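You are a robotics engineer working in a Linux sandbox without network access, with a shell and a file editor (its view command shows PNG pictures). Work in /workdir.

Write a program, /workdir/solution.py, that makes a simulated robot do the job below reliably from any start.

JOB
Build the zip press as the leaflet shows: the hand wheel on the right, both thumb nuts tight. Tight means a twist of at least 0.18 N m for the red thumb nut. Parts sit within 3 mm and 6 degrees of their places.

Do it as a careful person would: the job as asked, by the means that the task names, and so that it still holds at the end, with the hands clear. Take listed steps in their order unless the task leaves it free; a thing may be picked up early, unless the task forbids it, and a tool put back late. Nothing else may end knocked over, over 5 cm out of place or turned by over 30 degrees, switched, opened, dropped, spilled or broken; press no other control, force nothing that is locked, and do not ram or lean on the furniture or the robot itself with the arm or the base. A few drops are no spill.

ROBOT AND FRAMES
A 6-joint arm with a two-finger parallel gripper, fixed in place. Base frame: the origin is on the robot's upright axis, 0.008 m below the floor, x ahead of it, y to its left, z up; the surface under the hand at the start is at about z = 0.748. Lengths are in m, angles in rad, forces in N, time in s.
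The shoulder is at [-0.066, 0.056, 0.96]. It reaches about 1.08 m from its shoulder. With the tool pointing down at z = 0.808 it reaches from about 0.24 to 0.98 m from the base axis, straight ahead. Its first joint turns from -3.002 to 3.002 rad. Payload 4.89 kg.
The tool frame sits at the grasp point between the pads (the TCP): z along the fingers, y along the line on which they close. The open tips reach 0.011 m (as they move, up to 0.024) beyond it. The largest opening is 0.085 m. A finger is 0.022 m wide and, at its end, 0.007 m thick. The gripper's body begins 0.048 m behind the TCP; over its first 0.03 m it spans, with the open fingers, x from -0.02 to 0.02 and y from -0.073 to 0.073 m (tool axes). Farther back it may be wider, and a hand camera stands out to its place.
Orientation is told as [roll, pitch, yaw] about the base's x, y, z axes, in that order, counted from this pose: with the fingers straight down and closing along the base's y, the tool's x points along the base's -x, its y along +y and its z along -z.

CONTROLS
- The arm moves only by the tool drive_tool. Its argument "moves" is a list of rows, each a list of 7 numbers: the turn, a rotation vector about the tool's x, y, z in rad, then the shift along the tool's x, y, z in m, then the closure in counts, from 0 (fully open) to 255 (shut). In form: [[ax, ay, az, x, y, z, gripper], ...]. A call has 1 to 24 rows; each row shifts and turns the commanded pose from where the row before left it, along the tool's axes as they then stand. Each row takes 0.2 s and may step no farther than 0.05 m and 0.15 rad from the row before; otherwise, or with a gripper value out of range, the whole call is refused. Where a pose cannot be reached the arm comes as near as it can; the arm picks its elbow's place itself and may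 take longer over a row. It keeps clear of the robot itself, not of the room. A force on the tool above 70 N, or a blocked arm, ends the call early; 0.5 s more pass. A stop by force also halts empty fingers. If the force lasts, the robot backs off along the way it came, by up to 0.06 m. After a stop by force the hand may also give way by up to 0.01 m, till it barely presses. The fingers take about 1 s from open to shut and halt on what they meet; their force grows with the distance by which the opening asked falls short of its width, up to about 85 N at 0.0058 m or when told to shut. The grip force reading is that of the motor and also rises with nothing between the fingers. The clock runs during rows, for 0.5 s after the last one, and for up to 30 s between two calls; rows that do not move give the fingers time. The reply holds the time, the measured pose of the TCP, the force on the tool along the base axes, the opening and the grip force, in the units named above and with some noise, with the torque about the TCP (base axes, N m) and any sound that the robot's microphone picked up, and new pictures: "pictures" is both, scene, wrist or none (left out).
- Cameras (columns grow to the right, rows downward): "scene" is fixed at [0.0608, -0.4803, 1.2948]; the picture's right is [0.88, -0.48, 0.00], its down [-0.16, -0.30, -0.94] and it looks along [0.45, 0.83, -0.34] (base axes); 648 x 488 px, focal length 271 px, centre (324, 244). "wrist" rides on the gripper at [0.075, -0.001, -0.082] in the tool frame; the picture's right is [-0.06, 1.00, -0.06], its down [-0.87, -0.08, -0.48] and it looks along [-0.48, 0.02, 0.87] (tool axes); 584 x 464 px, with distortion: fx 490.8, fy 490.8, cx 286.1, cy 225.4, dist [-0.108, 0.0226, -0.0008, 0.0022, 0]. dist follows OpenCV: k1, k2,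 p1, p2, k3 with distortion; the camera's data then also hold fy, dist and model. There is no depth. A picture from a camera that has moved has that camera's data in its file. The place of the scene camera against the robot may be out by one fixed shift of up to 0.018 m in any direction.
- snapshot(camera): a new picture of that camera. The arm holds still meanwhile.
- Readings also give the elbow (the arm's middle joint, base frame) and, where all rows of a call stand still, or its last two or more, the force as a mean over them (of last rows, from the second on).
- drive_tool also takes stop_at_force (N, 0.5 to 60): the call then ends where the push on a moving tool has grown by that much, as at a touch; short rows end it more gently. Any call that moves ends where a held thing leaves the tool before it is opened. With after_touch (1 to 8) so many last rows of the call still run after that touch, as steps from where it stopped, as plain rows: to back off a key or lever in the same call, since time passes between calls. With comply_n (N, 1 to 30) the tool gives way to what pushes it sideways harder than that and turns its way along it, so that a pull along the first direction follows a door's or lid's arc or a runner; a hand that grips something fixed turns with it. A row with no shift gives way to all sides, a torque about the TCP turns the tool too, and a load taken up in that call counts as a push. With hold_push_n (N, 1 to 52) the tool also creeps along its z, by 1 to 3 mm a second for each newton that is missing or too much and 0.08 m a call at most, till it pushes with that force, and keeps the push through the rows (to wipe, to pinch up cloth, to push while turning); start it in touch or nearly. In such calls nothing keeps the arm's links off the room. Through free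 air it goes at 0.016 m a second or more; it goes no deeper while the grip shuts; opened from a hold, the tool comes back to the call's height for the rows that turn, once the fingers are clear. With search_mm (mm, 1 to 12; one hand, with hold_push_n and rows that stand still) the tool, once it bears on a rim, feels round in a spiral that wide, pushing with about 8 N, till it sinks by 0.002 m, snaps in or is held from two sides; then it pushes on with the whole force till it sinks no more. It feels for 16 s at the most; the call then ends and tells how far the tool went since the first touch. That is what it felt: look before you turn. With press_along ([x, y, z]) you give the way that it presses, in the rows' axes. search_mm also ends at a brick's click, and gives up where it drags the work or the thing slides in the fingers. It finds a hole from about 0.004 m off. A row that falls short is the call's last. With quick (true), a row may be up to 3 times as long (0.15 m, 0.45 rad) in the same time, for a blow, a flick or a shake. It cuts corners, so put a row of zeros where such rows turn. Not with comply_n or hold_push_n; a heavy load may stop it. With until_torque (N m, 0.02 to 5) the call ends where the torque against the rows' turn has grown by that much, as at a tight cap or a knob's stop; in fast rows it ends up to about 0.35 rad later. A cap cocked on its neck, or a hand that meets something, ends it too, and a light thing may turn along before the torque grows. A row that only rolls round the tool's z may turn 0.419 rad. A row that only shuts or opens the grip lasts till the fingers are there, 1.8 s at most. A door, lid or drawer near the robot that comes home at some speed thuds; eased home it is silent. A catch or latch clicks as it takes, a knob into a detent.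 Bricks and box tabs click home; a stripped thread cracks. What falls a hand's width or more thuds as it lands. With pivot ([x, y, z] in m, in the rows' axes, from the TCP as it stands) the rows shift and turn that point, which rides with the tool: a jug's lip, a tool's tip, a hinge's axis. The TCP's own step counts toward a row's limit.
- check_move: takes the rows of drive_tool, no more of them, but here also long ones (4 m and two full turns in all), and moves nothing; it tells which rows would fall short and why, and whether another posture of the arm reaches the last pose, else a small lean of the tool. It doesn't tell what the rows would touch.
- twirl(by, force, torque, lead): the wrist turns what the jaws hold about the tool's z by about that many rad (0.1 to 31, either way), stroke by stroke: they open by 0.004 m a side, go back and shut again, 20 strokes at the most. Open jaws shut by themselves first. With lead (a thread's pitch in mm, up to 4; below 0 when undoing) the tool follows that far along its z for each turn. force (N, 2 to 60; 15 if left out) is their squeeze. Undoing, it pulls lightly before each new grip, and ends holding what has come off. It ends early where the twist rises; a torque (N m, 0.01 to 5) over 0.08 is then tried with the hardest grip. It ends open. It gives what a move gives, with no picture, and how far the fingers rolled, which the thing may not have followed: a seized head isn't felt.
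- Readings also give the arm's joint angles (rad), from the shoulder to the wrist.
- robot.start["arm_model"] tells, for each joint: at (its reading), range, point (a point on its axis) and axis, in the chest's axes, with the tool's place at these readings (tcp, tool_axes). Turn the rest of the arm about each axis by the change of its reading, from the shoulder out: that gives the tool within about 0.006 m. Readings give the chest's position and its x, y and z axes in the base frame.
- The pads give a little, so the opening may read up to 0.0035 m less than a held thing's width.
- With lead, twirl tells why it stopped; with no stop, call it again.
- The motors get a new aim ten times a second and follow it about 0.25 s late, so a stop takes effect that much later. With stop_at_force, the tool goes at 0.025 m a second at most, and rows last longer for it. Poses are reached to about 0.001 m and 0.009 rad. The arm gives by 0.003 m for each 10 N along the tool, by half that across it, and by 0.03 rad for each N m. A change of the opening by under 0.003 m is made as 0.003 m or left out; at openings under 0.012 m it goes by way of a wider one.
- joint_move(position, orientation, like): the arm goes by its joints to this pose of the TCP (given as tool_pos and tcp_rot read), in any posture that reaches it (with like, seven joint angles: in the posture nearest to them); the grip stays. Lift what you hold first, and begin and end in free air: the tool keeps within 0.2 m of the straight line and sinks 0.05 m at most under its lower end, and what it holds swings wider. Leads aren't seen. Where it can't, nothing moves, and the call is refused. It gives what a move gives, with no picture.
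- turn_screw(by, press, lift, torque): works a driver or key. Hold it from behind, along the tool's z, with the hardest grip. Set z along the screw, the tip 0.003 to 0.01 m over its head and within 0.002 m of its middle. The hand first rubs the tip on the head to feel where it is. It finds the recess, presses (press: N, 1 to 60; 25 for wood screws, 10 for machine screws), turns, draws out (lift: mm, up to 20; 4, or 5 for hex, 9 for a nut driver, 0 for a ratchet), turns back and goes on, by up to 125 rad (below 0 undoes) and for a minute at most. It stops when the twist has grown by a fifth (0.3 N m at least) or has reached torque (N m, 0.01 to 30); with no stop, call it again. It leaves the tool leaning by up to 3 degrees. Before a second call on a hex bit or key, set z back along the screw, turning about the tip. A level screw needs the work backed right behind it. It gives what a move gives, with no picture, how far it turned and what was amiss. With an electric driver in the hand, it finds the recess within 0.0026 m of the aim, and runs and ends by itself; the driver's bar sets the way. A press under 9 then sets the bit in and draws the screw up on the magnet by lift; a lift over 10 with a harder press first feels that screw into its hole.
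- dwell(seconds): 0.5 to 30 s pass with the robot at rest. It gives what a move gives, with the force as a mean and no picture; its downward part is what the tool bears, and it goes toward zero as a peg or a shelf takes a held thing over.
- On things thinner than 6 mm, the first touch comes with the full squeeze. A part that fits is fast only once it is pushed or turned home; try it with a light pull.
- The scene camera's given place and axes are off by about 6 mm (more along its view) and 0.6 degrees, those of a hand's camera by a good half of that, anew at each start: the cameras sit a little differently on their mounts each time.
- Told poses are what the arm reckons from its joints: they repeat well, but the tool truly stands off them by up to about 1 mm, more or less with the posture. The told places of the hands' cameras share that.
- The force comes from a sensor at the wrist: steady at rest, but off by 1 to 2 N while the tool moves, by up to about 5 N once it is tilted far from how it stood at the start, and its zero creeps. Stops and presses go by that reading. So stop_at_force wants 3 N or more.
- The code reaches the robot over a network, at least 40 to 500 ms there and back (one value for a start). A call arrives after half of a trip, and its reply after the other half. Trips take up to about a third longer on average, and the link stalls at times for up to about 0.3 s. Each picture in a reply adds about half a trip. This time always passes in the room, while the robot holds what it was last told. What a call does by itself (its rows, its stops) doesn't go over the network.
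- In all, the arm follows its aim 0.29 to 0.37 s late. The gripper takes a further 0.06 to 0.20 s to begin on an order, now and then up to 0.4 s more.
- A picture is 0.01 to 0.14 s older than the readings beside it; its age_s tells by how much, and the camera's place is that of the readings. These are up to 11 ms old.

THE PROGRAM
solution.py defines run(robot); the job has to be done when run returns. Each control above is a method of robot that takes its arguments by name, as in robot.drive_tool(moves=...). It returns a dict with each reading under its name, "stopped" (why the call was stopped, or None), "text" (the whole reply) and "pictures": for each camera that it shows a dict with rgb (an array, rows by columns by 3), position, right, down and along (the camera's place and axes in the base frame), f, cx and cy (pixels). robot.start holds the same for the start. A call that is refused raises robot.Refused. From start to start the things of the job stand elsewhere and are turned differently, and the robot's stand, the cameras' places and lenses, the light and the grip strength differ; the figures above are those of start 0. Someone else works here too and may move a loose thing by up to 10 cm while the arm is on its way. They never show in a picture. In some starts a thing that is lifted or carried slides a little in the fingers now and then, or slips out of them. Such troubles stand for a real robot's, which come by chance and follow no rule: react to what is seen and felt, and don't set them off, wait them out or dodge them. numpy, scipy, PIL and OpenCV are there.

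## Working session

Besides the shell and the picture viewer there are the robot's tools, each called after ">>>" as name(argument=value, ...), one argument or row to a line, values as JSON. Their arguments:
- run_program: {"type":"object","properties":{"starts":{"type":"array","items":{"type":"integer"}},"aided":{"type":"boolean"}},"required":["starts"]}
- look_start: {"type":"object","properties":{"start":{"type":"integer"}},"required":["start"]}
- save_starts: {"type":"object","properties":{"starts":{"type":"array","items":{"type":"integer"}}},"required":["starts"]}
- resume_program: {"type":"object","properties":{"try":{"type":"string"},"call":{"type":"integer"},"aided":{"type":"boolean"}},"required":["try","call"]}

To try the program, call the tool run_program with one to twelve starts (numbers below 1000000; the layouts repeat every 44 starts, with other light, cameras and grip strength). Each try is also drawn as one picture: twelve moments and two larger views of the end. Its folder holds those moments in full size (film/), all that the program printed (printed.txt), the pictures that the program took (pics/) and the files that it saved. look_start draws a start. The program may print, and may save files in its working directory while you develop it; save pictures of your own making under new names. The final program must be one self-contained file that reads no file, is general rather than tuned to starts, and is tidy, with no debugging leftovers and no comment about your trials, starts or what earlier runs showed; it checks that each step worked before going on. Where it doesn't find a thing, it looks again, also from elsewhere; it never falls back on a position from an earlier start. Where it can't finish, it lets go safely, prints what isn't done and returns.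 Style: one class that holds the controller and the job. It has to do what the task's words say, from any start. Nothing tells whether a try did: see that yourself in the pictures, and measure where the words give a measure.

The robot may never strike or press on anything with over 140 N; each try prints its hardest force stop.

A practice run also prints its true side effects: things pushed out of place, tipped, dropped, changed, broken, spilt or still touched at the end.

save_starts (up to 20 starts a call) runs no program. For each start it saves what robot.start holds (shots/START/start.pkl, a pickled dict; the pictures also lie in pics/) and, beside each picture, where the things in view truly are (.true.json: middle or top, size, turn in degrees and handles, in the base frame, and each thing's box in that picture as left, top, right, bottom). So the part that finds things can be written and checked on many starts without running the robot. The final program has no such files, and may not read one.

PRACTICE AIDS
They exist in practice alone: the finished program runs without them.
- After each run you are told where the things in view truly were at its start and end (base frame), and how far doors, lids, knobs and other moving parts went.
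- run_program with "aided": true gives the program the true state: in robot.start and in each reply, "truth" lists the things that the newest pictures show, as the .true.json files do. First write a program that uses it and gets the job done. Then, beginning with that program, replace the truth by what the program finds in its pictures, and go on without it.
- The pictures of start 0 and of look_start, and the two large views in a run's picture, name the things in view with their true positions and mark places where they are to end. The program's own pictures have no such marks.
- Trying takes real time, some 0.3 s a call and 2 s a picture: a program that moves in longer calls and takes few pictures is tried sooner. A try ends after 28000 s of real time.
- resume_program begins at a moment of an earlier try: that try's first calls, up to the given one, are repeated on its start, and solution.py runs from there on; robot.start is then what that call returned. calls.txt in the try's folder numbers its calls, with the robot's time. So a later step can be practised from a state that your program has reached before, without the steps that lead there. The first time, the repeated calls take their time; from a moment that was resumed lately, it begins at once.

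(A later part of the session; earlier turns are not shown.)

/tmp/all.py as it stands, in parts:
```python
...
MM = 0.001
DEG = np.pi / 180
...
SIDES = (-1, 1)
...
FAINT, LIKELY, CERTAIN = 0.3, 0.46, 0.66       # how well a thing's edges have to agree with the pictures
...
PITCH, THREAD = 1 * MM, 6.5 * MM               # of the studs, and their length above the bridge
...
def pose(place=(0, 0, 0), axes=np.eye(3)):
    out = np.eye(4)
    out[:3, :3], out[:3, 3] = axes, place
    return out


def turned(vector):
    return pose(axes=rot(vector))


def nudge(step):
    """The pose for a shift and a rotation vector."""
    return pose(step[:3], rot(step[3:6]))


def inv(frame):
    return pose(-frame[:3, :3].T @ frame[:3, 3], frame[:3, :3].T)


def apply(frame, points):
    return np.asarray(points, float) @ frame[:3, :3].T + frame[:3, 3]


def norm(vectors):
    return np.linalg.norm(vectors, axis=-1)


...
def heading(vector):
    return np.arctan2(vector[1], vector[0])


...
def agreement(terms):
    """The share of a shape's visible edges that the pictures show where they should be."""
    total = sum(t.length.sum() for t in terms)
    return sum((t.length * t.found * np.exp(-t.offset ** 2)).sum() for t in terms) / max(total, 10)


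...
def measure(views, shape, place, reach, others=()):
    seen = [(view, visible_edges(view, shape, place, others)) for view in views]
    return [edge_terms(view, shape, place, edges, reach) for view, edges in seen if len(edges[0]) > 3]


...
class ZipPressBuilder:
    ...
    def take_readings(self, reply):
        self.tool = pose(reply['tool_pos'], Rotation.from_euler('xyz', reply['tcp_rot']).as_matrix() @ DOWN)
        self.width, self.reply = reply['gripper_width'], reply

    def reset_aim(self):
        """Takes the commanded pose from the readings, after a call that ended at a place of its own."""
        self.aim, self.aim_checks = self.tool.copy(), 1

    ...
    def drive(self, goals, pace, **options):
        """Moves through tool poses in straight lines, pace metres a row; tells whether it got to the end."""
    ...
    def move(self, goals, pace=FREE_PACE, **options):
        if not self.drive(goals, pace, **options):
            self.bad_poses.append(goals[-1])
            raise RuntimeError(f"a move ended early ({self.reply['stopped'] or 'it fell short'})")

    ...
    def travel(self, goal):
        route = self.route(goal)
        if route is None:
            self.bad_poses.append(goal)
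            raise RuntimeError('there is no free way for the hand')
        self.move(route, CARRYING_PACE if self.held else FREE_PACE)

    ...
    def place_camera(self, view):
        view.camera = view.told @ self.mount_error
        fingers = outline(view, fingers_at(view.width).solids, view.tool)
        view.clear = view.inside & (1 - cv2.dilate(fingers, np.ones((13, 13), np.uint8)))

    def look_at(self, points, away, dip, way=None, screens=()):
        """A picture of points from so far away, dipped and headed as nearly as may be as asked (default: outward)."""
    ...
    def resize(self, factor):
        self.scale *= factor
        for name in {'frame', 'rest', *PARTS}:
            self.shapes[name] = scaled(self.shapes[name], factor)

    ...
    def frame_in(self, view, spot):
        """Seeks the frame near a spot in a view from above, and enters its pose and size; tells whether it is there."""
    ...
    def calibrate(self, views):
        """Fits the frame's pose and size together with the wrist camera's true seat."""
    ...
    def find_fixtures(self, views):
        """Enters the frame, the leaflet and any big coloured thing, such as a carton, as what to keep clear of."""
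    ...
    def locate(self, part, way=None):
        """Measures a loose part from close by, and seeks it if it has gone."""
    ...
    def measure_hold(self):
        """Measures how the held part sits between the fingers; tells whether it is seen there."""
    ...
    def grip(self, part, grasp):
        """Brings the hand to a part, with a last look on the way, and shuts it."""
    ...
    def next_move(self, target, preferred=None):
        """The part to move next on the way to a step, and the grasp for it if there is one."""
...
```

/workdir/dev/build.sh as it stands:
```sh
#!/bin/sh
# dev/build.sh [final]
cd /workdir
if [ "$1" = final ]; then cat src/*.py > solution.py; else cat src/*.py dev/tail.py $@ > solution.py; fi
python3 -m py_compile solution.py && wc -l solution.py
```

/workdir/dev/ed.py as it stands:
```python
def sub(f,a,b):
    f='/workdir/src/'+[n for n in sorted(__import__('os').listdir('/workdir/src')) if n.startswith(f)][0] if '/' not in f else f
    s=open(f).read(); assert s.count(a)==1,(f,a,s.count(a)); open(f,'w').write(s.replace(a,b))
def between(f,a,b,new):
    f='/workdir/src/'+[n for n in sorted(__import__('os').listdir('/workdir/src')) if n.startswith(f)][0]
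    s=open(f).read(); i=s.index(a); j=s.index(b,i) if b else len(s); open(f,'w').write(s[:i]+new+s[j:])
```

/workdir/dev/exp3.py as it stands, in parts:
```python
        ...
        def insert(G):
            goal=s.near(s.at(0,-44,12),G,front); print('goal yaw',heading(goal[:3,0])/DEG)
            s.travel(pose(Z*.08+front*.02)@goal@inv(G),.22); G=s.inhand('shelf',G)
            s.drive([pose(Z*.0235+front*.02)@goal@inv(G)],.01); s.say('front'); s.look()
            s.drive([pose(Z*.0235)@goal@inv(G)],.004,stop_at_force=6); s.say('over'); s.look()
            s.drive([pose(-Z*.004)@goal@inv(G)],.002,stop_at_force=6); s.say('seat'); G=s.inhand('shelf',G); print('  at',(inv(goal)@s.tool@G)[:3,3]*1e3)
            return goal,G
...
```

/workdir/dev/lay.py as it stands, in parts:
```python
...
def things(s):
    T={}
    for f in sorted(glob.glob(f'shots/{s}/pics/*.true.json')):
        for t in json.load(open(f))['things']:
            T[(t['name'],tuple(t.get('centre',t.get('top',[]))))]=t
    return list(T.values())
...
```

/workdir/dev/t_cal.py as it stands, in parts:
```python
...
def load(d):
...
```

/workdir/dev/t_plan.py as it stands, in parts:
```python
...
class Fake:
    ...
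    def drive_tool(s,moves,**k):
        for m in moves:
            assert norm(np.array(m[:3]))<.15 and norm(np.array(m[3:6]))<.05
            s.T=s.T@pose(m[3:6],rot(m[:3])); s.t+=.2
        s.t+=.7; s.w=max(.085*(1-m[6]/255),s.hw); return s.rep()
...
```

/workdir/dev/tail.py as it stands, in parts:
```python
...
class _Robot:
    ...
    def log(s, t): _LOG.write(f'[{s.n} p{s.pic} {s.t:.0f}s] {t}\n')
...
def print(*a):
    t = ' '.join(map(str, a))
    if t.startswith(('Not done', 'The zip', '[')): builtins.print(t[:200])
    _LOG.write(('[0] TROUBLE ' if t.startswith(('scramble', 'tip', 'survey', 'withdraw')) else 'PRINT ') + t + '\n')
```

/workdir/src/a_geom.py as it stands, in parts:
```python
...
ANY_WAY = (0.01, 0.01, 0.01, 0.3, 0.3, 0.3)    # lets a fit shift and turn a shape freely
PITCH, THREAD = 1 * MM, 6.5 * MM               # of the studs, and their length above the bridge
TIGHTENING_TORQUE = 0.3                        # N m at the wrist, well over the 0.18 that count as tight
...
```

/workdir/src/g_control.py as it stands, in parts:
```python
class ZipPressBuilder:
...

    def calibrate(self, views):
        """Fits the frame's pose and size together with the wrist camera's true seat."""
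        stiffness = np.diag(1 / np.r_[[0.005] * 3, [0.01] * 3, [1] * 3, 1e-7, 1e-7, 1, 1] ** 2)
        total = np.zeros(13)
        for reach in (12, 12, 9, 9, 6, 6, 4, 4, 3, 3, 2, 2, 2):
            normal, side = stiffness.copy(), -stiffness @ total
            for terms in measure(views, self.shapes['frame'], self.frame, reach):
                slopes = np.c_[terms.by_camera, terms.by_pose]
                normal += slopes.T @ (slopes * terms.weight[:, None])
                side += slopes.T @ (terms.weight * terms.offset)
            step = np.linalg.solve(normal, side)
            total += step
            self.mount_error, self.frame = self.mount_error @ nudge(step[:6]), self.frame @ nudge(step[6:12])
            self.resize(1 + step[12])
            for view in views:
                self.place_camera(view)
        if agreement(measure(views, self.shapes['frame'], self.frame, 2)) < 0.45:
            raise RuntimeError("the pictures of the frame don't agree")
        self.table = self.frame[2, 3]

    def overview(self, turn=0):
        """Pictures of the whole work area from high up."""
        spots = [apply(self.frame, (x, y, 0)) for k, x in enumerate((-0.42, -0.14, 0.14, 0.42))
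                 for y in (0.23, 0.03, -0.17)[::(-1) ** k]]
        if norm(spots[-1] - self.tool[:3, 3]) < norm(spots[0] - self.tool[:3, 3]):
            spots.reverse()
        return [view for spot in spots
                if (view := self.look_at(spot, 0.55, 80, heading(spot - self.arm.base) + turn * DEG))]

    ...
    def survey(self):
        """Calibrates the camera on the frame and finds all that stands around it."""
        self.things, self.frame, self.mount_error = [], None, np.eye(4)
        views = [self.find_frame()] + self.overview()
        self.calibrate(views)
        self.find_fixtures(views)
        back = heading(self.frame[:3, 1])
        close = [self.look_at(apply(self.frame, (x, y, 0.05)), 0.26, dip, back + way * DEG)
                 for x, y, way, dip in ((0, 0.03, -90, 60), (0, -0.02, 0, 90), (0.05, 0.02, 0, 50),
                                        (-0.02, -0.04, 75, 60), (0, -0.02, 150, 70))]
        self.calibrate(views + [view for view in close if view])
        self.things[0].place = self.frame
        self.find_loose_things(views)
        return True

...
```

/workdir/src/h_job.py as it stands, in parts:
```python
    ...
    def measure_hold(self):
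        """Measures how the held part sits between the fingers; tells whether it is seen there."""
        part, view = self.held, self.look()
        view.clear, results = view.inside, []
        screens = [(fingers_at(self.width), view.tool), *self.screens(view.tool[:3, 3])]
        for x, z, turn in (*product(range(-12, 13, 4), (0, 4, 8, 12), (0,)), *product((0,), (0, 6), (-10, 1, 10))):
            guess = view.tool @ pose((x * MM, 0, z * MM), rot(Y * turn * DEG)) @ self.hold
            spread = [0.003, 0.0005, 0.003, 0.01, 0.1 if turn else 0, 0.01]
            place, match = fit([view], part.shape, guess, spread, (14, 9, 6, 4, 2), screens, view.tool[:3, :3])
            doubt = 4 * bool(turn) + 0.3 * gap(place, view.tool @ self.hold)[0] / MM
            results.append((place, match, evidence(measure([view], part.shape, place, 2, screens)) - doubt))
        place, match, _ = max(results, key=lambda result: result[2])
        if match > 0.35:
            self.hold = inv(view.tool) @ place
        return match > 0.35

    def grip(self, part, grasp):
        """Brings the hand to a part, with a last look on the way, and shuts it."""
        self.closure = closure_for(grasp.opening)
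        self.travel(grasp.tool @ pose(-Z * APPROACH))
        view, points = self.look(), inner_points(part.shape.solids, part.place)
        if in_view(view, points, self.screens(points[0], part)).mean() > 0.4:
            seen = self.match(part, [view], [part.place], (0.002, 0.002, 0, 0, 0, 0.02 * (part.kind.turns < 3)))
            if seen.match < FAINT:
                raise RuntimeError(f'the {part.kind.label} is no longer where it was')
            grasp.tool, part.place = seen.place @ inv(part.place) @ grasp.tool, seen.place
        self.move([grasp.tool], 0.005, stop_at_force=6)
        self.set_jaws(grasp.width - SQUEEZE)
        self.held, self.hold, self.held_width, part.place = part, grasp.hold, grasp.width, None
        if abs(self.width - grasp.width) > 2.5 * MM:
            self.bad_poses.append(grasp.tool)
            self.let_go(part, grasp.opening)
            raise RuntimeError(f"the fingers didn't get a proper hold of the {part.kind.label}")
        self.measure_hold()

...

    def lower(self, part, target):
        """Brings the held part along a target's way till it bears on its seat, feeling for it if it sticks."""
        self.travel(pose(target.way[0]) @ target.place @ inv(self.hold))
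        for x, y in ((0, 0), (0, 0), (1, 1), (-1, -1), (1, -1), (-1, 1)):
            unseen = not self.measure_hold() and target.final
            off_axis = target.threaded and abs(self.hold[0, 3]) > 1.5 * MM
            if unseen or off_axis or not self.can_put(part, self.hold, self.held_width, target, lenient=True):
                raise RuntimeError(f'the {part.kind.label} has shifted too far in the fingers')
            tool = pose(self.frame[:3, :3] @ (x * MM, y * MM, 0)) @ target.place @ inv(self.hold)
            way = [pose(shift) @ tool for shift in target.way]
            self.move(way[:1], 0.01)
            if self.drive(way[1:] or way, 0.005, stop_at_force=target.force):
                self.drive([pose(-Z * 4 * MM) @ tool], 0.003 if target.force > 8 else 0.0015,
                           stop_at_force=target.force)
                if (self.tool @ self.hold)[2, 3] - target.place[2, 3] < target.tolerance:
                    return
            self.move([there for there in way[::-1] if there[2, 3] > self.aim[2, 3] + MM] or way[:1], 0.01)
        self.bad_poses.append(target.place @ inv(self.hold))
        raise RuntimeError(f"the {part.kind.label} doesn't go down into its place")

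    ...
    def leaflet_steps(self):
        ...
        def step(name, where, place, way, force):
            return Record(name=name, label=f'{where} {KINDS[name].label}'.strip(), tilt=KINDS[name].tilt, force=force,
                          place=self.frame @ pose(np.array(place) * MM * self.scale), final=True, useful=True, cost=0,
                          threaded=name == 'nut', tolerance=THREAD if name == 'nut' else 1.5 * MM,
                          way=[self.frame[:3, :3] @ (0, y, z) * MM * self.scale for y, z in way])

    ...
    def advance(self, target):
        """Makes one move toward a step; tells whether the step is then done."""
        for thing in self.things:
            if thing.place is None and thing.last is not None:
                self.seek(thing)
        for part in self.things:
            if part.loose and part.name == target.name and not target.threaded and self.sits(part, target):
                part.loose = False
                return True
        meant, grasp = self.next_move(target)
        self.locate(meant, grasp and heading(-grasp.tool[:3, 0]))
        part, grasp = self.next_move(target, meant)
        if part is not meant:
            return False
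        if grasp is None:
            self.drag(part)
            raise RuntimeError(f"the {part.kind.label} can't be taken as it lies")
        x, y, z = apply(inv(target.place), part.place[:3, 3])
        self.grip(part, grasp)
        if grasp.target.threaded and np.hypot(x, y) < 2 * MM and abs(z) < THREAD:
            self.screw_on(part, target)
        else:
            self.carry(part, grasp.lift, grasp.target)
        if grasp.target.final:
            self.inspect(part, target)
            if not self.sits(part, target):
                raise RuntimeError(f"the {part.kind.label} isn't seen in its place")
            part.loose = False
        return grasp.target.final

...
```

View /workdir/dev/m.png

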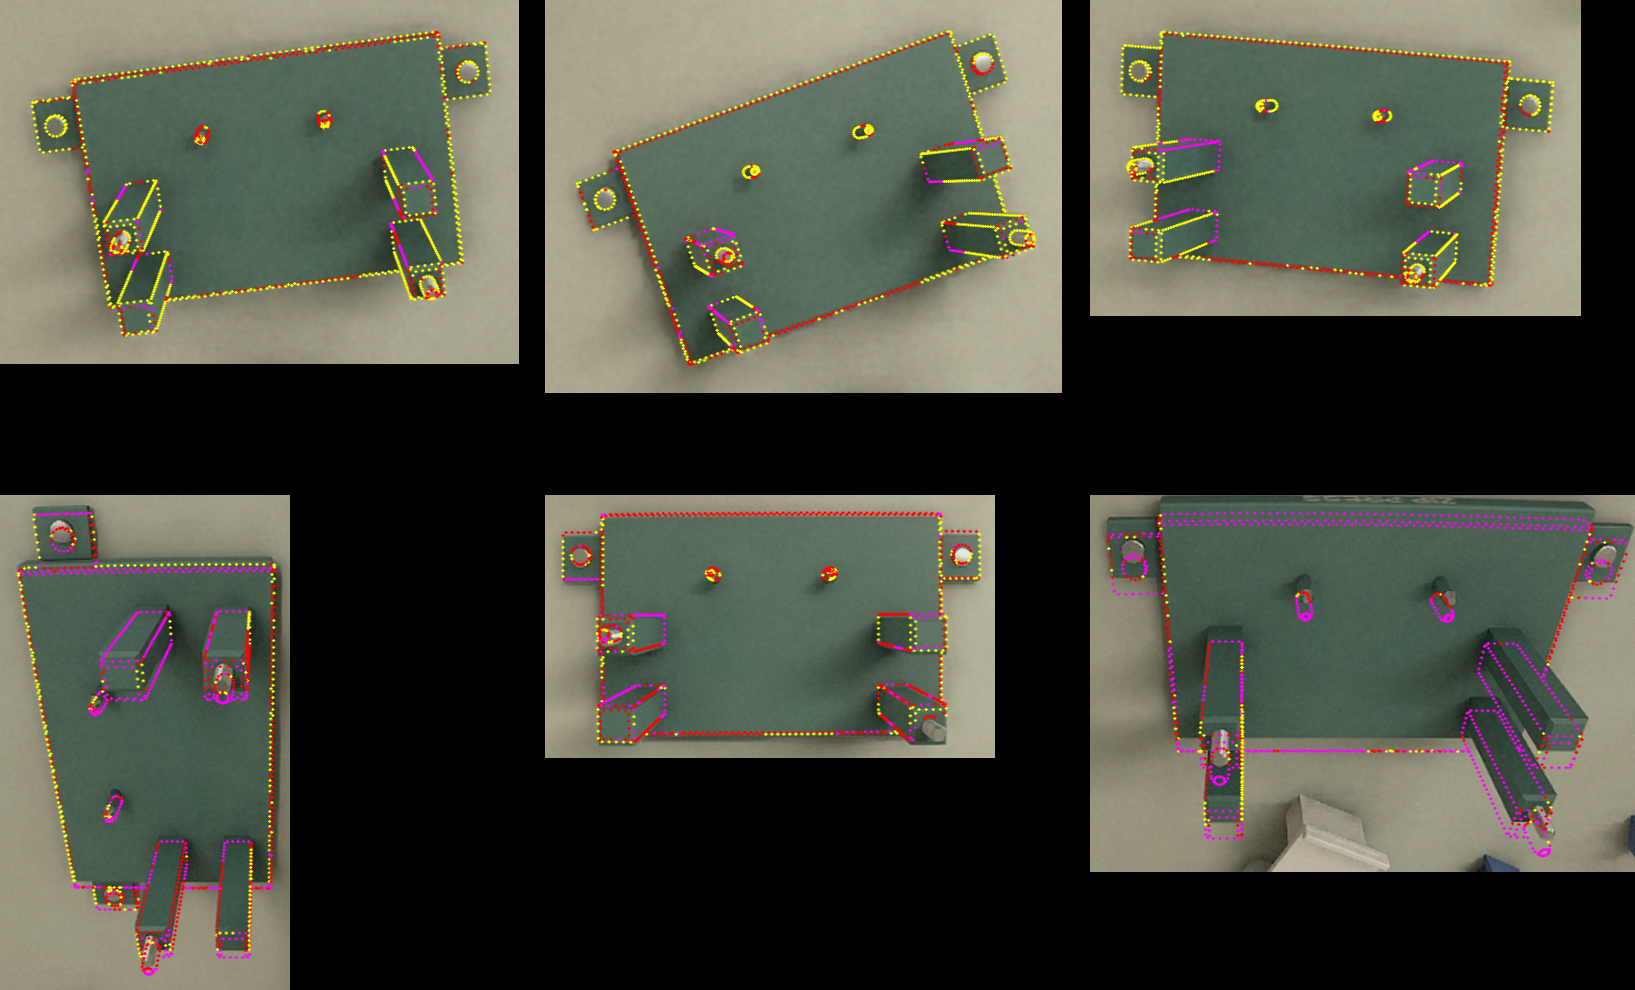

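```bash
cd /workdir; python3 - <<'E'
import sys; sys.path.insert(0,'dev')
from ed import *
between('g_control','    def calibrate(self','            normal, side = stiffness.copy()','''    def calibrate(self, views, play):
        """Fits the frame's pose and size together with the wrist camera's seat, which may shift by about play."""
        stiffness = np.diag(1 / np.r_[[play] * 3, [0.01] * 3, [1] * 3, 1e-7, 1e-7, 1, 1] ** 2)
        total = np.zeros(13)
        for reach in np.repeat((16, 12, 9, 6, 4, 3, 2), 3):
''')
sub('g_control','''        if agreement(measure(views, self.shapes['frame'], self.frame, 2)) < 0.45:
            raise RuntimeError("the pictures of the frame don't agree")
''','')
sub('g_control','self.calibrate(views)\n','self.calibrate(views, 0.2 * MM)\n')
sub('g_control','''        self.calibrate(views + [view for view in close if view])
''','''        close = [view for view in close if view]
        self.calibrate(views + close, 5 * MM)
        if sum(agreement(measure([view], self.shapes['frame'], self.frame, 2)) > LIKELY for view in close) < 4:
            raise RuntimeError("the pictures of the frame don't agree")
''')
E
cat > dev/t_cal2.py <<'E'
from t_cal import *
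for d in sys.argv[1:]:
    if '] survey scale' not in open(d+'/log.txt').read() or ' p19 ' not in [l for l in open(d+'/log.txt') if 'survey scale' in l][0]: print(d,'skip'); continue
    b,V,S=load(d)
    b.frame_in(V[0],V[0].camera[:3,3]+0.5*V[0].camera[:3,2])
    b.calibrate(V[:13],0.0002); f1=(b.frame-S['frame'])[:3,3]*1e3; m1=b.mount_error[:3,3]*1e3
    b.calibrate(V,0.005); a=np.array([agreement(measure([v],b.shapes['frame'],b.frame,2)) for v in V[13:]])
    print(d[5:],'cal1',f1.round(1),m1.round(1),'cal2',((b.frame-S['frame'])[:3,3]*1e3).round(1),np.sort(a)[:2].round(2),flush=True)
E
(timeout 570 python3 dev/t_cal2.py runs/031_* runs/030_* > /tmp/h1.txt 2>&1 &  timeout 570 python3 dev/t_cal2.py runs/027_* runs/025_* > /tmp/h2.txt 2>&1; wait); cat /tmp/h1.txt /tmp/h2.txt | tr -s ' '
```

```text
031_start105 cal1 [0.2 0.7 1.5] [ 0. -0.1 0.2] cal2 [ 0. -0. 0.] [0.62 0.65]
031_start106 cal1 [-0.5 1.2 -1.7] [-0.4 -0.1 -0. ] cal2 [ 0. -0. 0.] [0.61 0.66]
031_start107 cal1 [ 0.4 -0.3 -1.9] [ 0.1 -0. -0.3] cal2 [-0. -0. 0.] [0.63 0.65]
031_start108 cal1 [-3.8 -2. 5.6] [0.2 0.2 0.4] cal2 [-0. -0. 0.] [0.61 0.68]
031_start109 cal1 [-1.1 -0.3 -1.4] [ 0.1 0.4 -0.3] cal2 [-0. 0. -0.] [0.7 0.74]
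031_start110 cal1 [-2. -1.4 -4.5] [0.2 0.1 0.2] cal2 [-0.3 -1.2 -9.6] [0.67 0.72]
031_start111 cal1 [-0.4 -2.5 6.7] [0.3 0. 0.2] cal2 [-0. 0. 0.] [0.68 0.68]
031_start112 cal1 [ 0.7 0.5 -3.2] [ 0.1 0.2 -0.3] cal2 [-0. 0. -0.] [0.71 0.73]
031_start113 cal1 [ 0.1 -0.5 0.5] [ 0.3 0. -0.1] cal2 [-0. -0. 0.] [0.63 0.64]
031_start114 cal1 [ 2.8 0.3 -4.8] [ 0.1 0.1 -0.3] cal2 [-0. -0. 0.] [0.62 0.65]
031_start115 cal1 [ 3.6 2.7 -6.4] [ 0.3 -0.1 -0.4] cal2 [ 0. -0. 0.] [0.69 0.74]
031_start116 cal1 [-1.3 0.6 9.8] [-0.2 -0. 0.1] cal2 [-0. -0. 0.] [0.57 0.61]
030_start100 cal1 [-1.4 0.1 7.5] [-0.3 0.1 0.2] cal2 [ 0. -0. 0.] [0.67 0.75]
030_start101 cal1 [ 0.7 -0.9 1.5] [ 0.2 -0.2 0.3] cal2 [0. 0. 0.] [0.68 0.71]
030_start102 cal1 [-2.5 -0. 2.7] [-0.1 0.1 0.2] cal2 [ 0. -0. 0.] [0.62 0.66]
030_start103 cal1 [-2.7 0.6 4. ] [-0.5 -0. 0.2] cal2 [ 0. -0. 0.] [0.68 0.69]
030_start104 cal1 [-2. 0.5 0.7] [-0.2 0.1 0.1] cal2 [ 0. -0. 0.] [0.61 0.68]
030_start93 cal1 [-0. 0.9 -4.3] [ 0. 0. -0.3] cal2 [ 0. -0. 0.] [0.69 0.71]
030_start94 cal1 [ 2.6 1.2 -4.7] [ 0.4 -0.2 -0.5] cal2 [ 0. -0. 0.] [0.62 0.69]
030_start95 cal1 [0.2 0.4 0.2] [ 0.1 -0. 0.2] cal2 [-0. -0. 0.] [0.7 0.75]
030_start96 cal1 [ 0.3 -0.7 4.2] [-0. -0. 0.3] cal2 [ 0. -0. 0.] [0.67 0.73]
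030_start97 cal1 [-0.3 0.8 -0.5] [-0.1 0.3 -0.2] cal2 [-0. -0. 0.] [0.71 0.72]
030_start98 cal1 [-0. 0.5 0.4] [-0. 0. 0.2] cal2 [0. 0. 0.] [0.61 0.64]
030_start99 cal1 [-0.5 -0.1 1.8] [ 0. -0. 0.1] cal2 [-0. 0. 0.] [0.64 0.7 ]
027_start81 cal1 [-0.2 0.1 -1.9] [ 0. -0. -0.] cal2 [0. 0. 0.] [0.7 0.73]
027_start82 cal1 [ 0.8 -1. -3. ] [ 0.2 0.2 -0.4] cal2 [ 0. 0. -0.] [0.63 0.64]
027_start83 cal1 [ 1.8 0.4 -2.9] [ 0.3 0. -0.3] cal2 [-0. 0. 0.] [0.71 0.74]
027_start84 cal1 [ 0.2 -1.7 0.8] [0.4 0.1 0.1] cal2 [ 0. 0. -0.] [0.72 0.74]
027_start85 cal1 [-0.6 -1.1 2.8] [-0. 0.1 0. ] cal2 [-0. 0. 0.] [0.7 0.71]
027_start86 cal1 [-7.3 -3.6 10.1] [0.1 0.3 0.4] cal2 [-2.7 0.1 0.3] [0.2 0.24]
027_start87 cal1 [ 2.8 2.3 -4.1] [ 0.1 -0.3 -0.4] cal2 [ 0. -0. -0.] [0.71 0.73]
027_start88 cal1 [-2.4 -1. 8.2] [-0. 0.2 0.3] cal2 [ 0. -0. 0.] [0.66 0.66]
027_start89 cal1 [ 1.7 1. -3.6] [ 0.3 -0.1 -0.3] cal2 [ 0. 0. -0.] [0.71 0.72]
027_start90 cal1 [-0.5 -0.2 3.7] [ 0.3 -0.2 0.2] cal2 [ 0. -0. 0.] [0.64 0.7 ]
027_start91 cal1 [ 1.5 0.5 -4.3] [ 0.1 0. -0.3] cal2 [0. 0. 0.] [0.62 0.68]
027_start92 cal1 [ 3.7 0.9 -5.9] [ 0.1 -0. -0.4] cal2 [ 0. -0. -0.] [0.6 0.65]
025_start69 cal1 [ 0.8 0.7 -9.5] [-0. 0.2 -0.4] cal2 [ 0. -0. -0.] [0.65 0.67]
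025_start70 cal1 [ 0.7 -1. -2.2] [ 0.3 -0. -0.3] cal2 [-0. -0. 0.] [0.64 0.66]
025_start71 cal1 [ 1.1 -0.1 0.2] [ 0.1 -0.1 0. ] cal2 [ 0. -0. 0.] [0.63 0.66]
025_start72 cal1 [ 0.6 -0.7 3. ] [ 0.4 -0.1 0.2] cal2 [ 0. -0. 0.] [0.68 0.7 ]
025_start73 cal1 [ 3.2 0.7 -8.5] [ 0.2 0. -0.8] cal2 [ 0. 0. -0.] [0.7 0.72]
025_start74 cal1 [ 0.5 0.1 -3.9] [ 0.4 -0. -0.2] cal2 [-0. 0. 0.] [0.68 0.73]
025_start75 cal1 [ 1. -0.2 -0.6] [-0.1 -0.2 -0.1] cal2 [-0. -0. 0.] [0.66 0.68]
025_start76 cal1 [ 2.2 1.3 -0.4] [ 0.1 -0.3 0.1] cal2 [0. 0. 0.] [0.63 0.65]
025_start77 cal1 [-0.9 -0.3 -5. ] [ 0. 0.3 -0.3] cal2 [ 0. -0. 0.] [0.65 0.7 ]
025_start78 cal1 [ 2.3 2.7 -7. ] [ 0.1 0.1 -0.5] cal2 [ 0. -0. -0.] [0.68 0.7 ]
025_start79 cal1 [-2.7 -3.4 8.2] [-0. -0.1 0.5] cal2 [-0. 0. 0.] [0.71 0.74]
025_start80 cal1 [-2.1 -2.2 3.1] [0.1 0.1 0.2] cal2 [ 0. -0. 0.] [0.63 0.66]
```

```bash
cd /workdir && grep -A1 lowered runs/031_start113/log.txt | grep -B1 twirl | cut -c1-200; python3 - <<'E'
import glob,re,numpy as np,collections
c=collections.Counter()
for f in sorted(glob.glob('runs/0[123]*/log.txt')):
    L=open(f).read().split('\n')
    for i,l in enumerate(L):
        if 'lowered' in l and 'twirl' in L[i+1]:
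            m=re.search(r"rolled: ([\d.]+)', 'strokes: (\d+)",L[i+1]); r,s=float(m[1]),int(m[2])
            c[(round(r,1),s)]+=1
print(sorted(c.items()))
E
grep -n "twirl" runs/031_start113/calls.txt | head -3 | cut -c1-300; grep -h "joints allow" -r runs/009*/ --include=*.txt | head -3; cat src/e_arm.py
```

```text
[174 p58 398s]   lowered [0.9 0.2 3.7]
[175 p58 463s]    twirl0 [31, 15, 0.3, 1.0] [-58.8  17.4 120.6] F[-0.3 -0.4 -0.5] w38.1 g0 ['fingers rolled: 16.93', 'strokes: 6']
--
[196 p63 587s]   lowered [0.5 0.5 5.7]
[197 p63 608s]    twirl0 [31, 15, 0.3, 1.0] [ 58.7 -15.9 121.7] F[-0.6 -0.4 -0.2] w0.0 g30 ['heard: thud', 'fingers rolled: 1.047', 'strokes: 1', 'stopped: the grip shut on nothing']
[((1.0, 1), 1), ((9.7, 4), 1), ((16.8, 6), 1), ((16.9, 6), 41), ((17.1, 6), 73), ((17.3, 7), 26)]
175:175 463.1 s twirl
177:177 533.3 s twirl
179:179 547.7 s twirl


# ---------------------------------------------------------------- the arm's kinematics (elbow up, wrist down)

def read_arm(start):
    """Link lengths and joint ranges from the robot's own model."""
    model = start['arm_model']
    points, axes = np.array(model['point']), np.array(model['axis'])
    across = np.eye(3) - np.outer(axes[1], axes[1])
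    return Record(base=start['chest position'] + points[0], upper=norm(across @ (points[3] - points[1])),
                  fore=norm(across @ (points[4] - points[3])), offset=(points[6] - points[0]) @ axes[1],
                  wrist=abs((points[6] - points[5]) @ axes[5]), hand=(model['tcp'] - points[5]) @ axes[6],
                  limits=np.delete(model['range'], 2, axis=0))


def arm_at(arm, joints):
    """The tool's pose at these joint angles, and points along the forearm and the wrist."""
    q1, q2, q3, q4, q5, q6 = joints
    out, wrist = flat(q1), rot(Z * q1) @ rot(Y * (q2 + q3 - q4))
    axes = wrist @ rot(X * (np.pi / 2 - q5)) @ DOWN @ rot(Z * q6)
    elbow = arm.base + arm.upper * (out * np.sin(q2) + Z * np.cos(q2))
    first = elbow + arm.fore * (out * np.sin(q2 + q3) + Z * np.cos(q2 + q3))
    second = first + arm.offset * wrist[:, 1]
    return (pose(second + arm.wrist * wrist[:, 0] + arm.hand * axes[:, 2], axes),
            np.vstack([np.linspace(elbow, first, 9), np.linspace(first, second, 4)]))


def joints_for(arm, tool, spare=1.0):
    """The joint angles for a tool pose, or None unless it is reached with some room to spare."""
    centre = tool[:3, 3] - arm.hand * tool[:3, 2] - arm.base
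    if norm(centre[:2]) < 0.2 + 0.08 * spare:
        return None
    q1 = heading(centre) - np.arcsin(arm.offset / norm(centre[:2]))
    out, aside = flat(q1), flat(q1 + np.pi / 2)
    link = unit(np.cross(tool[:3, 2], aside))
    far, high = (centre - arm.wrist * link) @ out, (centre - arm.wrist * link)[2]
    span = np.hypot(far, high)
    if not 0.17 + 0.05 * spare < span < arm.upper + arm.fore - 0.005 * spare:
        return None
    q3 = np.arccos((span ** 2 - arm.upper ** 2 - arm.fore ** 2) / (2 * arm.upper * arm.fore))
    q2 = np.arctan2(far, high) - np.arctan2(arm.fore * np.sin(q3), arm.upper + arm.fore * np.cos(q3))
    joints = np.array([q1, q2, q3, q2 + q3 + np.arctan2(link[2], link @ out), np.arccos(tool[:3, 2] @ aside),
                       np.arctan2(link @ tool[:3, 1], -link @ tool[:3, 0])])
    inside = np.all((joints > arm.limits[:, 0] + 0.1 * spare) & (joints < arm.limits[:, 1] - 0.1 * spare))
    clear_of_body = q2 > 0.2 * abs(q1) - 0.47 + 0.05 * spare
    return joints if inside and clear_of_body and np.sin(joints[4]) > 0.4 * spare else None
```

```bash
cd /workdir && python3 - <<'E'
import sys; sys.path.insert(0,'dev')
from ed import *
between('g_control','    def calibrate(self','    def overview','''    def calibrate(self, views, play):
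        """Fits the frame's pose and size together with the wrist camera's seat, which may shift by about play."""
        stiffness = np.diag(1 / np.r_[[play] * 3, [0.01] * 3, [1] * 3, 1e-7, 1e-7, 1, 1] ** 2)
        total = np.zeros(13)
        for reach in np.repeat((22, 16, 12, 9, 6, 4, 3, 2), 3):
            normal, side = stiffness.copy(), -stiffness @ total
            for terms in measure(views, self.shapes['frame'], self.frame, reach):
                slopes = np.c_[terms.by_camera, terms.by_pose]
                normal += slopes.T @ (slopes * terms.weight[:, None])
                side += slopes.T @ (terms.weight * terms.offset)
            step = np.linalg.solve(normal, side)
            total += step
            self.resize(1 + step[12])
            self.adopt(views, self.mount_error @ nudge(step[:6]), self.frame @ nudge(step[6:12]))

    def adopt(self, views, mount_error, frame):
        self.mount_error, self.frame, self.table = mount_error, frame, frame[2, 3]
        for view in views:
            self.place_camera(view)

    def calibrate_closely(self, views):
        """Adds close, slanting pictures of the frame, which tell the camera's true seat from the table's height."""
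        back, mount_error, frame = heading(self.frame[:3, 1]), self.mount_error, self.frame
        close = [view for x, y, way, dip in ((0, 0.03, -90, 60), (0, -0.02, 0, 90), (0.05, 0.02, 0, 50),
                                             (-0.02, -0.04, 75, 60), (0, -0.02, 150, 70))
                 if (view := self.look_at(apply(frame, (x, y, 0.05)), 0.26, dip, back + way * DEG))]
        for shift in np.outer((0, 6, -6, 12, -12, 18, -18), Z * MM):
            self.adopt(views + close, mount_error @ pose(shift), pose(-shift) @ frame)
            self.calibrate(views + close, 5 * MM)
            if sum(agreement(measure([view], self.shapes['frame'], self.frame, 2)) > LIKELY for view in close) >= 4:
                return
        raise RuntimeError("the pictures of the frame don't agree")

''')
between('g_control','        self.calibrate(views, 0.2 * MM)','        self.things[0].place = self.frame','''        self.calibrate(views, 0.5 * MM)
        self.find_fixtures(views)
        self.calibrate_closely(views)
''')
E
cat > dev/t_cal2.py <<'E'
from t_cal import *
for d in sys.argv[1:]:
    if '] survey scale' not in open(d+'/log.txt').read() or ' p19 ' not in [l for l in open(d+'/log.txt') if 'survey scale' in l][0]: print(d,'skip'); continue
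    b,V,S=load(d)
    b.frame_in(V[0],V[0].camera[:3,3]+0.5*V[0].camera[:3,2])
    b.calibrate(V[:13],0.0005); f1=(b.frame-S['frame'])[:3,3]*1e3
    it=iter(V[13:]); b.look_at=lambda *a:next(it); n=[0]; c0=b.calibrate
    def c(*a): n[0]+=1; c0(*a)
    b.calibrate=c; b.calibrate_closely(V[:13]); a=np.array([agreement(measure([v],b.shapes['frame'],b.frame,2)) for v in V[13:]])
    f2=(b.frame-S['frame'])[:3,3]*1e3
    if n[0]>1 or norm(f2)>0.15 or norm(f1)>9 or a.min()<0.58: print(d[5:],n,'cal1',f1.round(1),'cal2',f2.round(1),np.sort(a)[:2].round(2),flush=True)
print('end')
E
(timeout 570 python3 dev/t_cal2.py runs/031_* runs/030_* runs/014_* > /tmp/h1.txt 2>&1 &  timeout 570 python3 dev/t_cal2.py runs/027_* runs/025_* runs/018_* > /tmp/h2.txt 2>&1; wait); cat /tmp/h1.txt /tmp/h2.txt | tr -s ' '
```

```text
031_start110 [1] cal1 [-1.9 -1.2 -5.7] cal2 [-0.3 -1.2 -9.6] [0.67 0.72]
031_start116 [1] cal1 [-1. 0.2 9. ] cal2 [-0. -0. 0.] [0.57 0.61]
runs/014_start47 skip
runs/014_start52 skip
end
018_start62 [1] cal1 [-0.7 0.4 -0.2] cal2 [-0. 0. 0.] [0.56 0.68]
018_start64 [1] cal1 [ 0.7 -0.3 -2.6] cal2 [-0. 0. 0.] [0.57 0.63]
end
```

```bash
cd /workdir && python3 - <<'E'
import glob,re,numpy as np,pickle
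s=pickle.load(open('shots/0/start.pkl','rb')); print(s['arm_model']['range'], s.get("joints allow a turn about the tool's z of"))
out=[]
for f in sorted(glob.glob('runs/0[23]*/log.txt')):
    L=open(f).read().split('\n')
    for i,l in enumerate(L):
        if 'lowered' in l and 'twirl' in L[i+1]:
            h=float(l.split('lowered')[1].strip(' []').split()[2]); r=0
            for x in L[i+1:i+12]:
                m=re.search(r"rolled: ([\d.]+)",x)
                if m: r+=float(m[1])
                if 'rose to' in x: break
            out.append((h,r/2/np.pi))
o=np.array(out); print(np.histogram(o[:,1]-o[:,0],np.arange(-0.6,2,0.2))); print(np.polyfit(o[o[:,1]>3,0],o[o[:,1]>3,1],1))
E
cat dev/res.py; cat dev/x_rest.py; grep -n "STUD_TOP" src/b_shapes.py; grep -n "def nut_solids" -A5 src/b_shapes.py
```

```text
[[-2.96706, 2.96706], [-1.65806, 1.95477], [0.0, 0.0], [0.03491, 2.86234], [-1.15192, 4.76475], [-2.96706, 2.96706], [-3.05433, 3.05433]] None
(array([ 1,  0,  6, 11, 13, 23, 17, 12,  6,  2,  1,  0]), array([-6.00000000e-01, -4.00000000e-01, -2.00000000e-01,  1.11022302e-16,
        2.00000000e-01,  4.00000000e-01,  6.00000000e-01,  8.00000000e-01,
        1.00000000e+00,  1.20000000e+00,  1.40000000e+00,  1.60000000e+00,
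        1.80000000e+00]))
[0.76029986 1.73860147]
# res.py RUNDIR CALL file : builds solution.py that restores the state saved at STEP call CALL and runs exp(b) from file
import sys,pickle,base64,zlib,os
L=pickle.load(open(sys.argv[1]+'/log.pkl','rb')); k=max(k for k in L['states'] if k<=int(sys.argv[2])); print('resume at call',k,L['states'][k][0])
open('/tmp/res_tail.py','w').write(f'''
import base64, zlib, sys as _sys, io
class _U(pickle.Unpickler):
    def find_class(s, m, n): return globals()[n] if n in ('_Dev',) else super().find_class(m, n)
def run(robot):
    r = _Robot(robot); b = _Dev.__new__(_Dev); vars(b).update(_U(io.BytesIO(zlib.decompress(base64.b64decode({base64.b64encode(zlib.compress(L['states'][k][1]))!r})))).load())
    b.robot = r; r.b = b; r.n = {k}; b.states = {{}}
    for t in b.things: t.kind = KINDS.get(t.name)
    job = b.leaflet_steps(); job = job[[s.label for s in job].index({L['states'][k][0]!r}):]
    try: exp(b, job)
    finally: pickle.dump(dict(states=b.states, kept=b.kept, exams=b.exams), open('log.pkl', 'wb'))
'''+open(sys.argv[3]).read())
os.system('dev/build.sh /tmp/res_tail.py')
def exp(b, job):
    while job and b.persist(job[0].label, lambda: b.advance(job[0]), 24): job.pop(0)
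    b.persist('withdrawing', b.withdraw, 3); print('[ left', [j.label for j in job])
5:PLATE_TOP, POST_TOP, STUD_TOP, PIN_TOP = 12, 84, 98, 30
20:                   lathe([(3, POST_TOP), (3, 95.5), (1.8, STUD_TOP)], (POST_X * side, -POST_Y * side), 16)]
59:def nut_solids():
60-    return [lathe([(13, 6), (13, 15), (12.2, NUT_HEIGHT)]), lathe([(7.5, 0), (7.5, 6)], sides=16),
61-            lathe([(3.2, 15), (3.2, NUT_HEIGHT + 0.15)], sides=16)]
62-
63-
64-def shelf_solids():
```

```bash
cd /workdir; cat > dev/x_nut.py <<'E'
def exp(b, job):
    t = job[0]; L = b.robot.log
    part, g = b.next_move(t); b.locate(part, heading(-g.tool[:3, 0])); part, g = b.next_move(t, part)
    b.grip(part, g); b.move([pose(s) @ b.aim for s in g.lift], 0.005, stop_at_force=20)
    b.travel(pose(t.way[0]) @ t.place @ inv(b.hold)); b.measure_hold()
    at = lambda: (inv(t.place) @ b.tool @ b.hold)[:3, 3] * 1e3
    def touch(x, y):
        tool = pose(b.frame[:3, :3] @ (x * MM, y * MM, 0)) @ t.place @ inv(b.hold)
        b.move([pose(Z * 0.010) @ b.aim if at()[2] < 8 else b.aim, pose(Z * 0.010) @ tool], 0.005); a = at()
        b.drive([tool], 0.0015, stop_at_force=4)
        L(f'RES touch {x} {y} from {a} to {at()} F{b.reply["contact_force"]}')
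    for x, y in [(0, 0)] + [(s * r, 0) for r in (0.8, 1.6, 2.4) for s in SIDES] + [(0, s * r) for r in (0.8, 1.6, 2.4) for s in SIDES]:
        touch(x, y)
    b.move([pose(Z * 0.02) @ b.aim], 0.005); b.measure_hold()
    for x, y in ((0, 0), (0, 2), (2, 0), (-1.5, -1.5)):
        touch(x, y)
        b.take_readings(b.robot.drive_tool(moves=[[0, 0, 0, 0, 0, 0, b.closure]] * 3, hold_push_n=4, search_mm=3)); b.reset_aim()
        L(f'RES search {at()} ' + ' | '.join(l for l in b.reply['text'].split('\n') if l.split(':')[0] not in _STD))
        b.drive([pose(Z * 0.02) @ b.aim], 0.003, stop_at_force=6); L(f'RES lifted {at()}'); b.measure_hold()
    touch(0, 0)
    for k in range(4):
        b.drive([b.aim @ turned(Z * 0.6)], 0.005, hold_push_n=3); b.reset_aim(); L(f'RES turned {at()} q{b.reply["joint angles"][-1]}')
        ok = b.drive([pose(Z * 0.004) @ b.aim], 0.001, stop_at_force=4); L(f'RES pulled free={ok} {at()} F{b.reply["contact_force"]}')
        if ok: b.drive([pose(-Z * 0.007) @ b.aim], 0.0015, stop_at_force=4); L(f'RES down {at()}')
E
python3 dev/res.py runs/031_start113 184 dev/x_nut.py
```

```text
1698 solution.py
resume at call 182 right thumb nut
```

>>> resume_program(
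  try="031_start113",
  call=182,
)

```text
start 113: the program crashed; ended at 656 s after 48 calls; force stops 0; side effects: none; picture: runs/032_start113/film.png
truly, at the start (base frame, m): blue bearing block middle [0.548, 0.545, 0.746], turned 46.0 degrees; blue bearing block middle [0.419, 0.801, 0.746], turned -135.0 degrees; blue bearing block middle [0.419, 0.388, 0.746], turned -41.0 degrees; blue bearing block middle [0.516, 0.629, 0.746], turned -153.0 degrees; silver drive roller middle [0.742, 0.214, 0.762], turned -43.0 degrees; orange rubber roller middle [0.415, 0.6, 0.762], turned -72.0 degrees; yellow bridge plate middle [0.522, 0.114, 0.741], turned -14.0 degrees; white feed shelf middle [0.816, 0.3, 0.753], turned 56.0 degrees; red thumb nut middle [0.326, 0.676, 0.739], turned 118.0 degrees; red thumb nut middle [0.453, 0.662, 0.739], turned -139.0 degrees; wooden roller rest middle [0.733, 0.224, 0.748], turned -43.0 degrees; tumbler middle [0.771, -0.04, 0.778], turned 141.0 degrees
truly, at the end (base frame, m): blue bearing block middle [0.525, 0.44, 0.758], turned -46.0 degrees; blue bearing block middle [0.525, 0.44, 0.788], turned 134.0 degrees; silver drive roller middle [0.576, 0.388, 0.767], turned -46.0 degrees; yellow bridge plate middle [0.566, 0.398, 0.812], turned -46.0 degrees; white feed shelf middle [0.816, 0.3, 0.753], turned 56.0 degrees; red thumb nut middle [0.595, 0.343, 0.834], turned -36.0 degrees; red thumb nut middle [0.537, 0.452, 0.83], turned -157.0 degrees; wooden roller rest middle [0.733, 0.224, 0.748], turned -43.0 degrees; leaflet middle [0.817, 0.6, 0.864], turned -38.0 degrees; wooden roller rest middle [0.416, 0.6, 0.748], turned -72.0 degrees; tumbler middle [0.771, -0.04, 0.778], turned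 141.0 degrees
Traceback (most recent call last):
  File "solution.py", line 1673, in run
    try: exp(b, job)
         ~~~^^^^^^^^
  File "solution.py", line 1693, in exp
    b.drive([pose(Z * 0.02) @ b.aim], 0.003, stop_at_force=6); L(f'RES lifted {at()}'); b.measure_hold()
    ~~~~~~~^^^^^^^^^^^^^^^^^^^^^^^^^^^^^^^^^^^^^^^^^^^^^^^^^^
  File "solution.py", line 814, in drive
    self.check_load()
    ~~~~~~~~~~~~~~~^^
  File "solution.py", line 803, in check_load
    raise RuntimeError(f"the {part.kind.label} isn't in the fingers")
RuntimeError: the thumb nut isn't in the fingers
```

```bash
cd /workdir && grep "RES\|hold \|heard\|TROUBLE" runs/032_*/log.txt | tr -s ' ' | cut -c1-420
```

```text
[189 p3 566s] hold 0.69 w-0.0 at [-0.3 0.1 28.9] d[-0.3 0.1 0.9] [ 0. -0. -0.]
[193 p4 581s] hold 0.71 w-0.0 at [-0.6 0.1 29.2] d[-0.3 -0. 0.3] [-0.1 0. -0. ]
[195 p4 586s] RES touch 0 0 from [-0.3 0.4 9.4] to [0.5 0.1 5.9] F[-0.8, -0.1, -0.2]
[197 p4 590s] RES touch -0.8 0 from [-1.9 -0.5 9.9] to [ 0.2 -0.1 3.9] F[1.2, -3.5, -2.6]
[199 p4 594s] RES touch 0.8 0 from [-0.4 -0.6 11.2] to [ 0.2 -0. 4. ] F[-0.6, 0.3, 0.1]
[201 p4 597s] RES touch -1.6 0 from [-2. 0.5 10.3] to [-0.8 0.1 4.5] F[-0.3, 0.0, 0.3]
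[203 p4 601s] RES touch 1.6 0 from [ 0.2 -0.7 9.9] to [-1.4 -0.1 4.9] F[-1.0, 4.2, -3.1]
[205 p4 605s] RES touch -2.4 0 from [ 0.4 -0.2 11.3] to [-1.3 -0.2 5.1] F[-0.7, 0.6, -0.1]
[207 p4 609s] RES touch 2.4 0 from [2.8 0.2 9.7] to [2.2 0.3 6.3] F[-0.8, 0.2, 0.3]
[209 p4 612s] RES touch 0 -0.8 from [-0.1 -1. 10. ] to [-0.5 -0.4 7.2] F[-0.7, -0.1, -0.1]
[211 p4 616s] RES touch 0 0.8 from [ 0.5 0.4 10.1] to [-0.1 0. 7.3] F[-0.4, 0.5, 0.2]
[213 p4 619s] RES touch 0 -1.6 from [-0.1 0. 7.4] to [-0.2 0. 7.4] F[-0.4, 3.1, -0.1]
[215 p4 622s] RES touch 0 1.6 from [ 0.4 -0.2 10. ] to [0.2 0.6 8.1] F[-0.9, 0.4, 0.2]
[217 p4 625s] RES touch 0 -2.4 from [ 1. -2.8 10. ] to [ 0.8 -2.8 9.3] F[-0.7, 0.1, 0.1]
[219 p4 628s] RES touch 0 2.4 from [0. 0.3 9.8] to [0.3 0.3 9.6] F[-3.3, -3.7, 1.0]
[221 p5 630s] hold 0.69 w-0.6 at [-0.1 0.4 33.5] d[0.6 0.3 4.2] [-0. -0. 0.]
[223 p5 635s] RES touch 0 0 from [ 0.1 1.3 10.1] to [0.1 0.4 6. ] F[-1.4, -0.7, 0.2]
[224 p5 639s] RES search [0.1 0.4 6. ] the tool went since the first touch: [0.0, 0.0, 0.0] | stopped in row 3: it sank and bears again, or is held from two sides; the commanded pose is now the measured one
[225 p5 640s] RES lifted [0. 0.5 6.1]
[226 p6 640s] hold 0.71 w-0.6 at [-0.9 0.2 35.5] d[-0.8 -0.1 2. ] [ 0.1 -0. -0. ]
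[228 p6 645s] RES touch 0 2 from [0.1 1.6 9.7] to [-0.2 0.2 4.9] F[-4.1, -1.3, 0.5]
[229 p6 654s] RES search [-0.6 -3.3 7.9] the tool went since the first touch: [-0.0031, -0.0021, 0.003] | stopped in row 3: the held thing left the tool; the commanded pose is now the measured one
```

```bash
cd /workdir; python3 - <<'E'
import glob,re,numpy as np,collections
np.set_printoptions(precision=2,suppress=True)
vec=lambda s:np.array(s.split(),float)
R=collections.defaultdict(list)
for f in sorted(glob.glob('runs/02[57]_*/log.txt')+glob.glob('runs/03[01]_*/log.txt')):
    L=open(f).read().split('\n'); k=9
    for i,l in enumerate(L):
        if 'PICK ' in l: cur=l.split('PICK ')[1].split()[0]; k=0 if ' tip0 tilt0' in l else 9; P=vec(re.search(r'PICK \w+ \[(.*?)\]',l)[1])
        m=re.search(r'hold ([\d.]+) w\S+ at \[(.*?)\] d\[(.*?)\] \[(.*?)\]',l)
        if m:
            k+=1
            if k==1: T=vec(re.search(r'\] \[([^\[\]]*)\] F',L[i-1])[1]); row=[vec(m[2])[2]-(T[2]-P[2]),*vec(m[3])[:2]]
            if k==2: R[cur].append(row+list(vec(m[3])))
for k,v in R.items(): v=np.array(v); print(k,len(v),'median',np.median(v,0),'spread',(np.quantile(v,.84,0)-np.quantile(v,.16,0))/2)
E
```

```text
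block 183 median [ 0.3 -0.2  0.  -0.1  0.   0.2] spread [0.3  0.5  0.3  0.15 0.05 0.15]
silver 47 median [-0.2  0.   0.   0.   0.   0. ] spread [ 0.3   0.63  0.25  0.   -0.    0.1 ]
orange 47 median [ 0.2  0.   0.   0.1  0.  -0.2] spread [ 0.25  0.38  0.25  0.1  -0.    0.2 ]
bridge 47 median [0.2 0.  0.  0.  0.  0. ] spread [0.2  0.33 0.23 0.   0.   0.05]
nut 91 median [ 0.4 -0.2  0.  -0.1  0.   0. ] spread [0.33 0.3  0.25 0.1  0.05 0.15]
shelf 42 median [-0.4   0.3   0.15  0.1   0.3   0.2 ] spread [0.4  0.6  0.32 0.22 0.22 0.34]
```

```bash
cd /workdir && cat > dev/st_low.py <<'E'
import glob,re,numpy as np,collections,sys
np.set_printoptions(precision=2,suppress=True)
R=collections.defaultdict(list); N=collections.Counter()
for f in sorted(sum((glob.glob(f'/workdir/runs/{r}_*/log.txt') for r in sys.argv[1:]),[])):
    if '031_start110' in f: continue
    for l in open(f):
        if 'PICK ' in l: cur=l.split('PICK ')[1].split()[0]+(' F' if 'final' in l else ' P'); k=0
        if ' hold ' in l: k+=1
        if 'lowered' in l: R[cur].append(float(l.split('lowered')[1].strip(' []\n').split()[2])); N[cur,k-1]+=1
for k,v in sorted(R.items()): print(k,len(v),np.quantile(v,[0,.1,.5,.9,1]),{n:c for (a,n),c in N.items() if a==k})
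E
python3 dev/st_low.py 025 027 030 031
```

```text
block F 188 [-1.4 -0.8 -0.4  0.   0.5] {1: 177, 2: 7, 4: 3, 3: 1}
block P 9 [-1.3  -0.98 -0.2   0.12  0.2 ] {1: 9}
bridge F 47 [-0.9 -0.4 -0.3  0.1  1. ] {1: 47}
bridge P 2 [-0.3  -0.29 -0.25 -0.21 -0.2 ] {1: 2}
nut F 93 [3.7  4.1  5.1  6.08 6.5 ] {1: 92, 2: 1}
nut P 17 [-2.   -1.22 -0.2   0.28  0.5 ] {1: 17}
orange F 47 [-0.7 -0.4 -0.1  0.3  0.9] {1: 47}
shelf F 42 [-1.9  -0.48  0.4   1.1   1.4 ] {1: 42}
shelf P 1 [0.5 0.5 0.5 0.5 0.5] {1: 1}
silver F 47 [-0.5  -0.3   0.1   0.44  0.7 ] {1: 47}
```

```bash
cd /workdir && python3 - <<'E'
import sys; sys.path.insert(0,'dev')
from ed import *
sub('h_job','''            spread = [0.003, 0.0005, 0.003, 0.01, 0.1 if turn else 0, 0.01]
''','''            slid = any((x, z, turn))
            spread = [0.003, 0.0005, 0.003 * slid, 0.01, 0.1 * bool(turn), 0.01]
''')
sub('h_job','doubt = 4 * bool(turn) + 0.3','doubt = 4 * (slid + bool(turn)) + 0.3')
sub('h_job','''        self.held, self.hold, self.held_width, part.place = part, grasp.hold, grasp.width, None
''','''        self.held, self.held_width, part.place = part, grasp.width, None
        self.hold = pose((inv(self.tool) @ grasp.tool)[:3, 3] * [1, 0, 1]) @ grasp.hold
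''')
sub('h_job','''    def lower(self, part, target):''','''    def is_seated(self, target):
        """Whether the held part is down on its seat; for a nut, whether its thread holds it against a light pull."""
        if target.threaded:
            return not self.drive([pose(Z * 3 * MM) @ self.aim], 0.001, stop_at_force=4)
        return (self.tool @ self.hold)[2, 3] - target.place[2, 3] < target.tolerance

    def lower(self, part, target):''')
sub('h_job','''                if (self.tool @ self.hold)[2, 3] - target.place[2, 3] < target.tolerance:
                    return
''','''                if self.is_seated(target):
                    return
''')
sub('h_job',"tolerance=THREAD if name == 'nut' else 1.5 * MM,","tolerance=1.8 * MM,")
sub('h_job',"and np.hypot(x, y) < 2 * MM and abs(z) < THREAD:","and np.hypot(x, y) < 2 * MM and abs(z) < 0.01 and self.is_seated(target):")
sub('a_geom',"PITCH, THREAD = 1 * MM, 6.5 * MM               # of the studs, and their length above the bridge","PITCH = 1 * MM                                 # of the studs' thread")
E
grep -n THREAD src/*; dev/build.sh
```

```text
1671 solution.py
```

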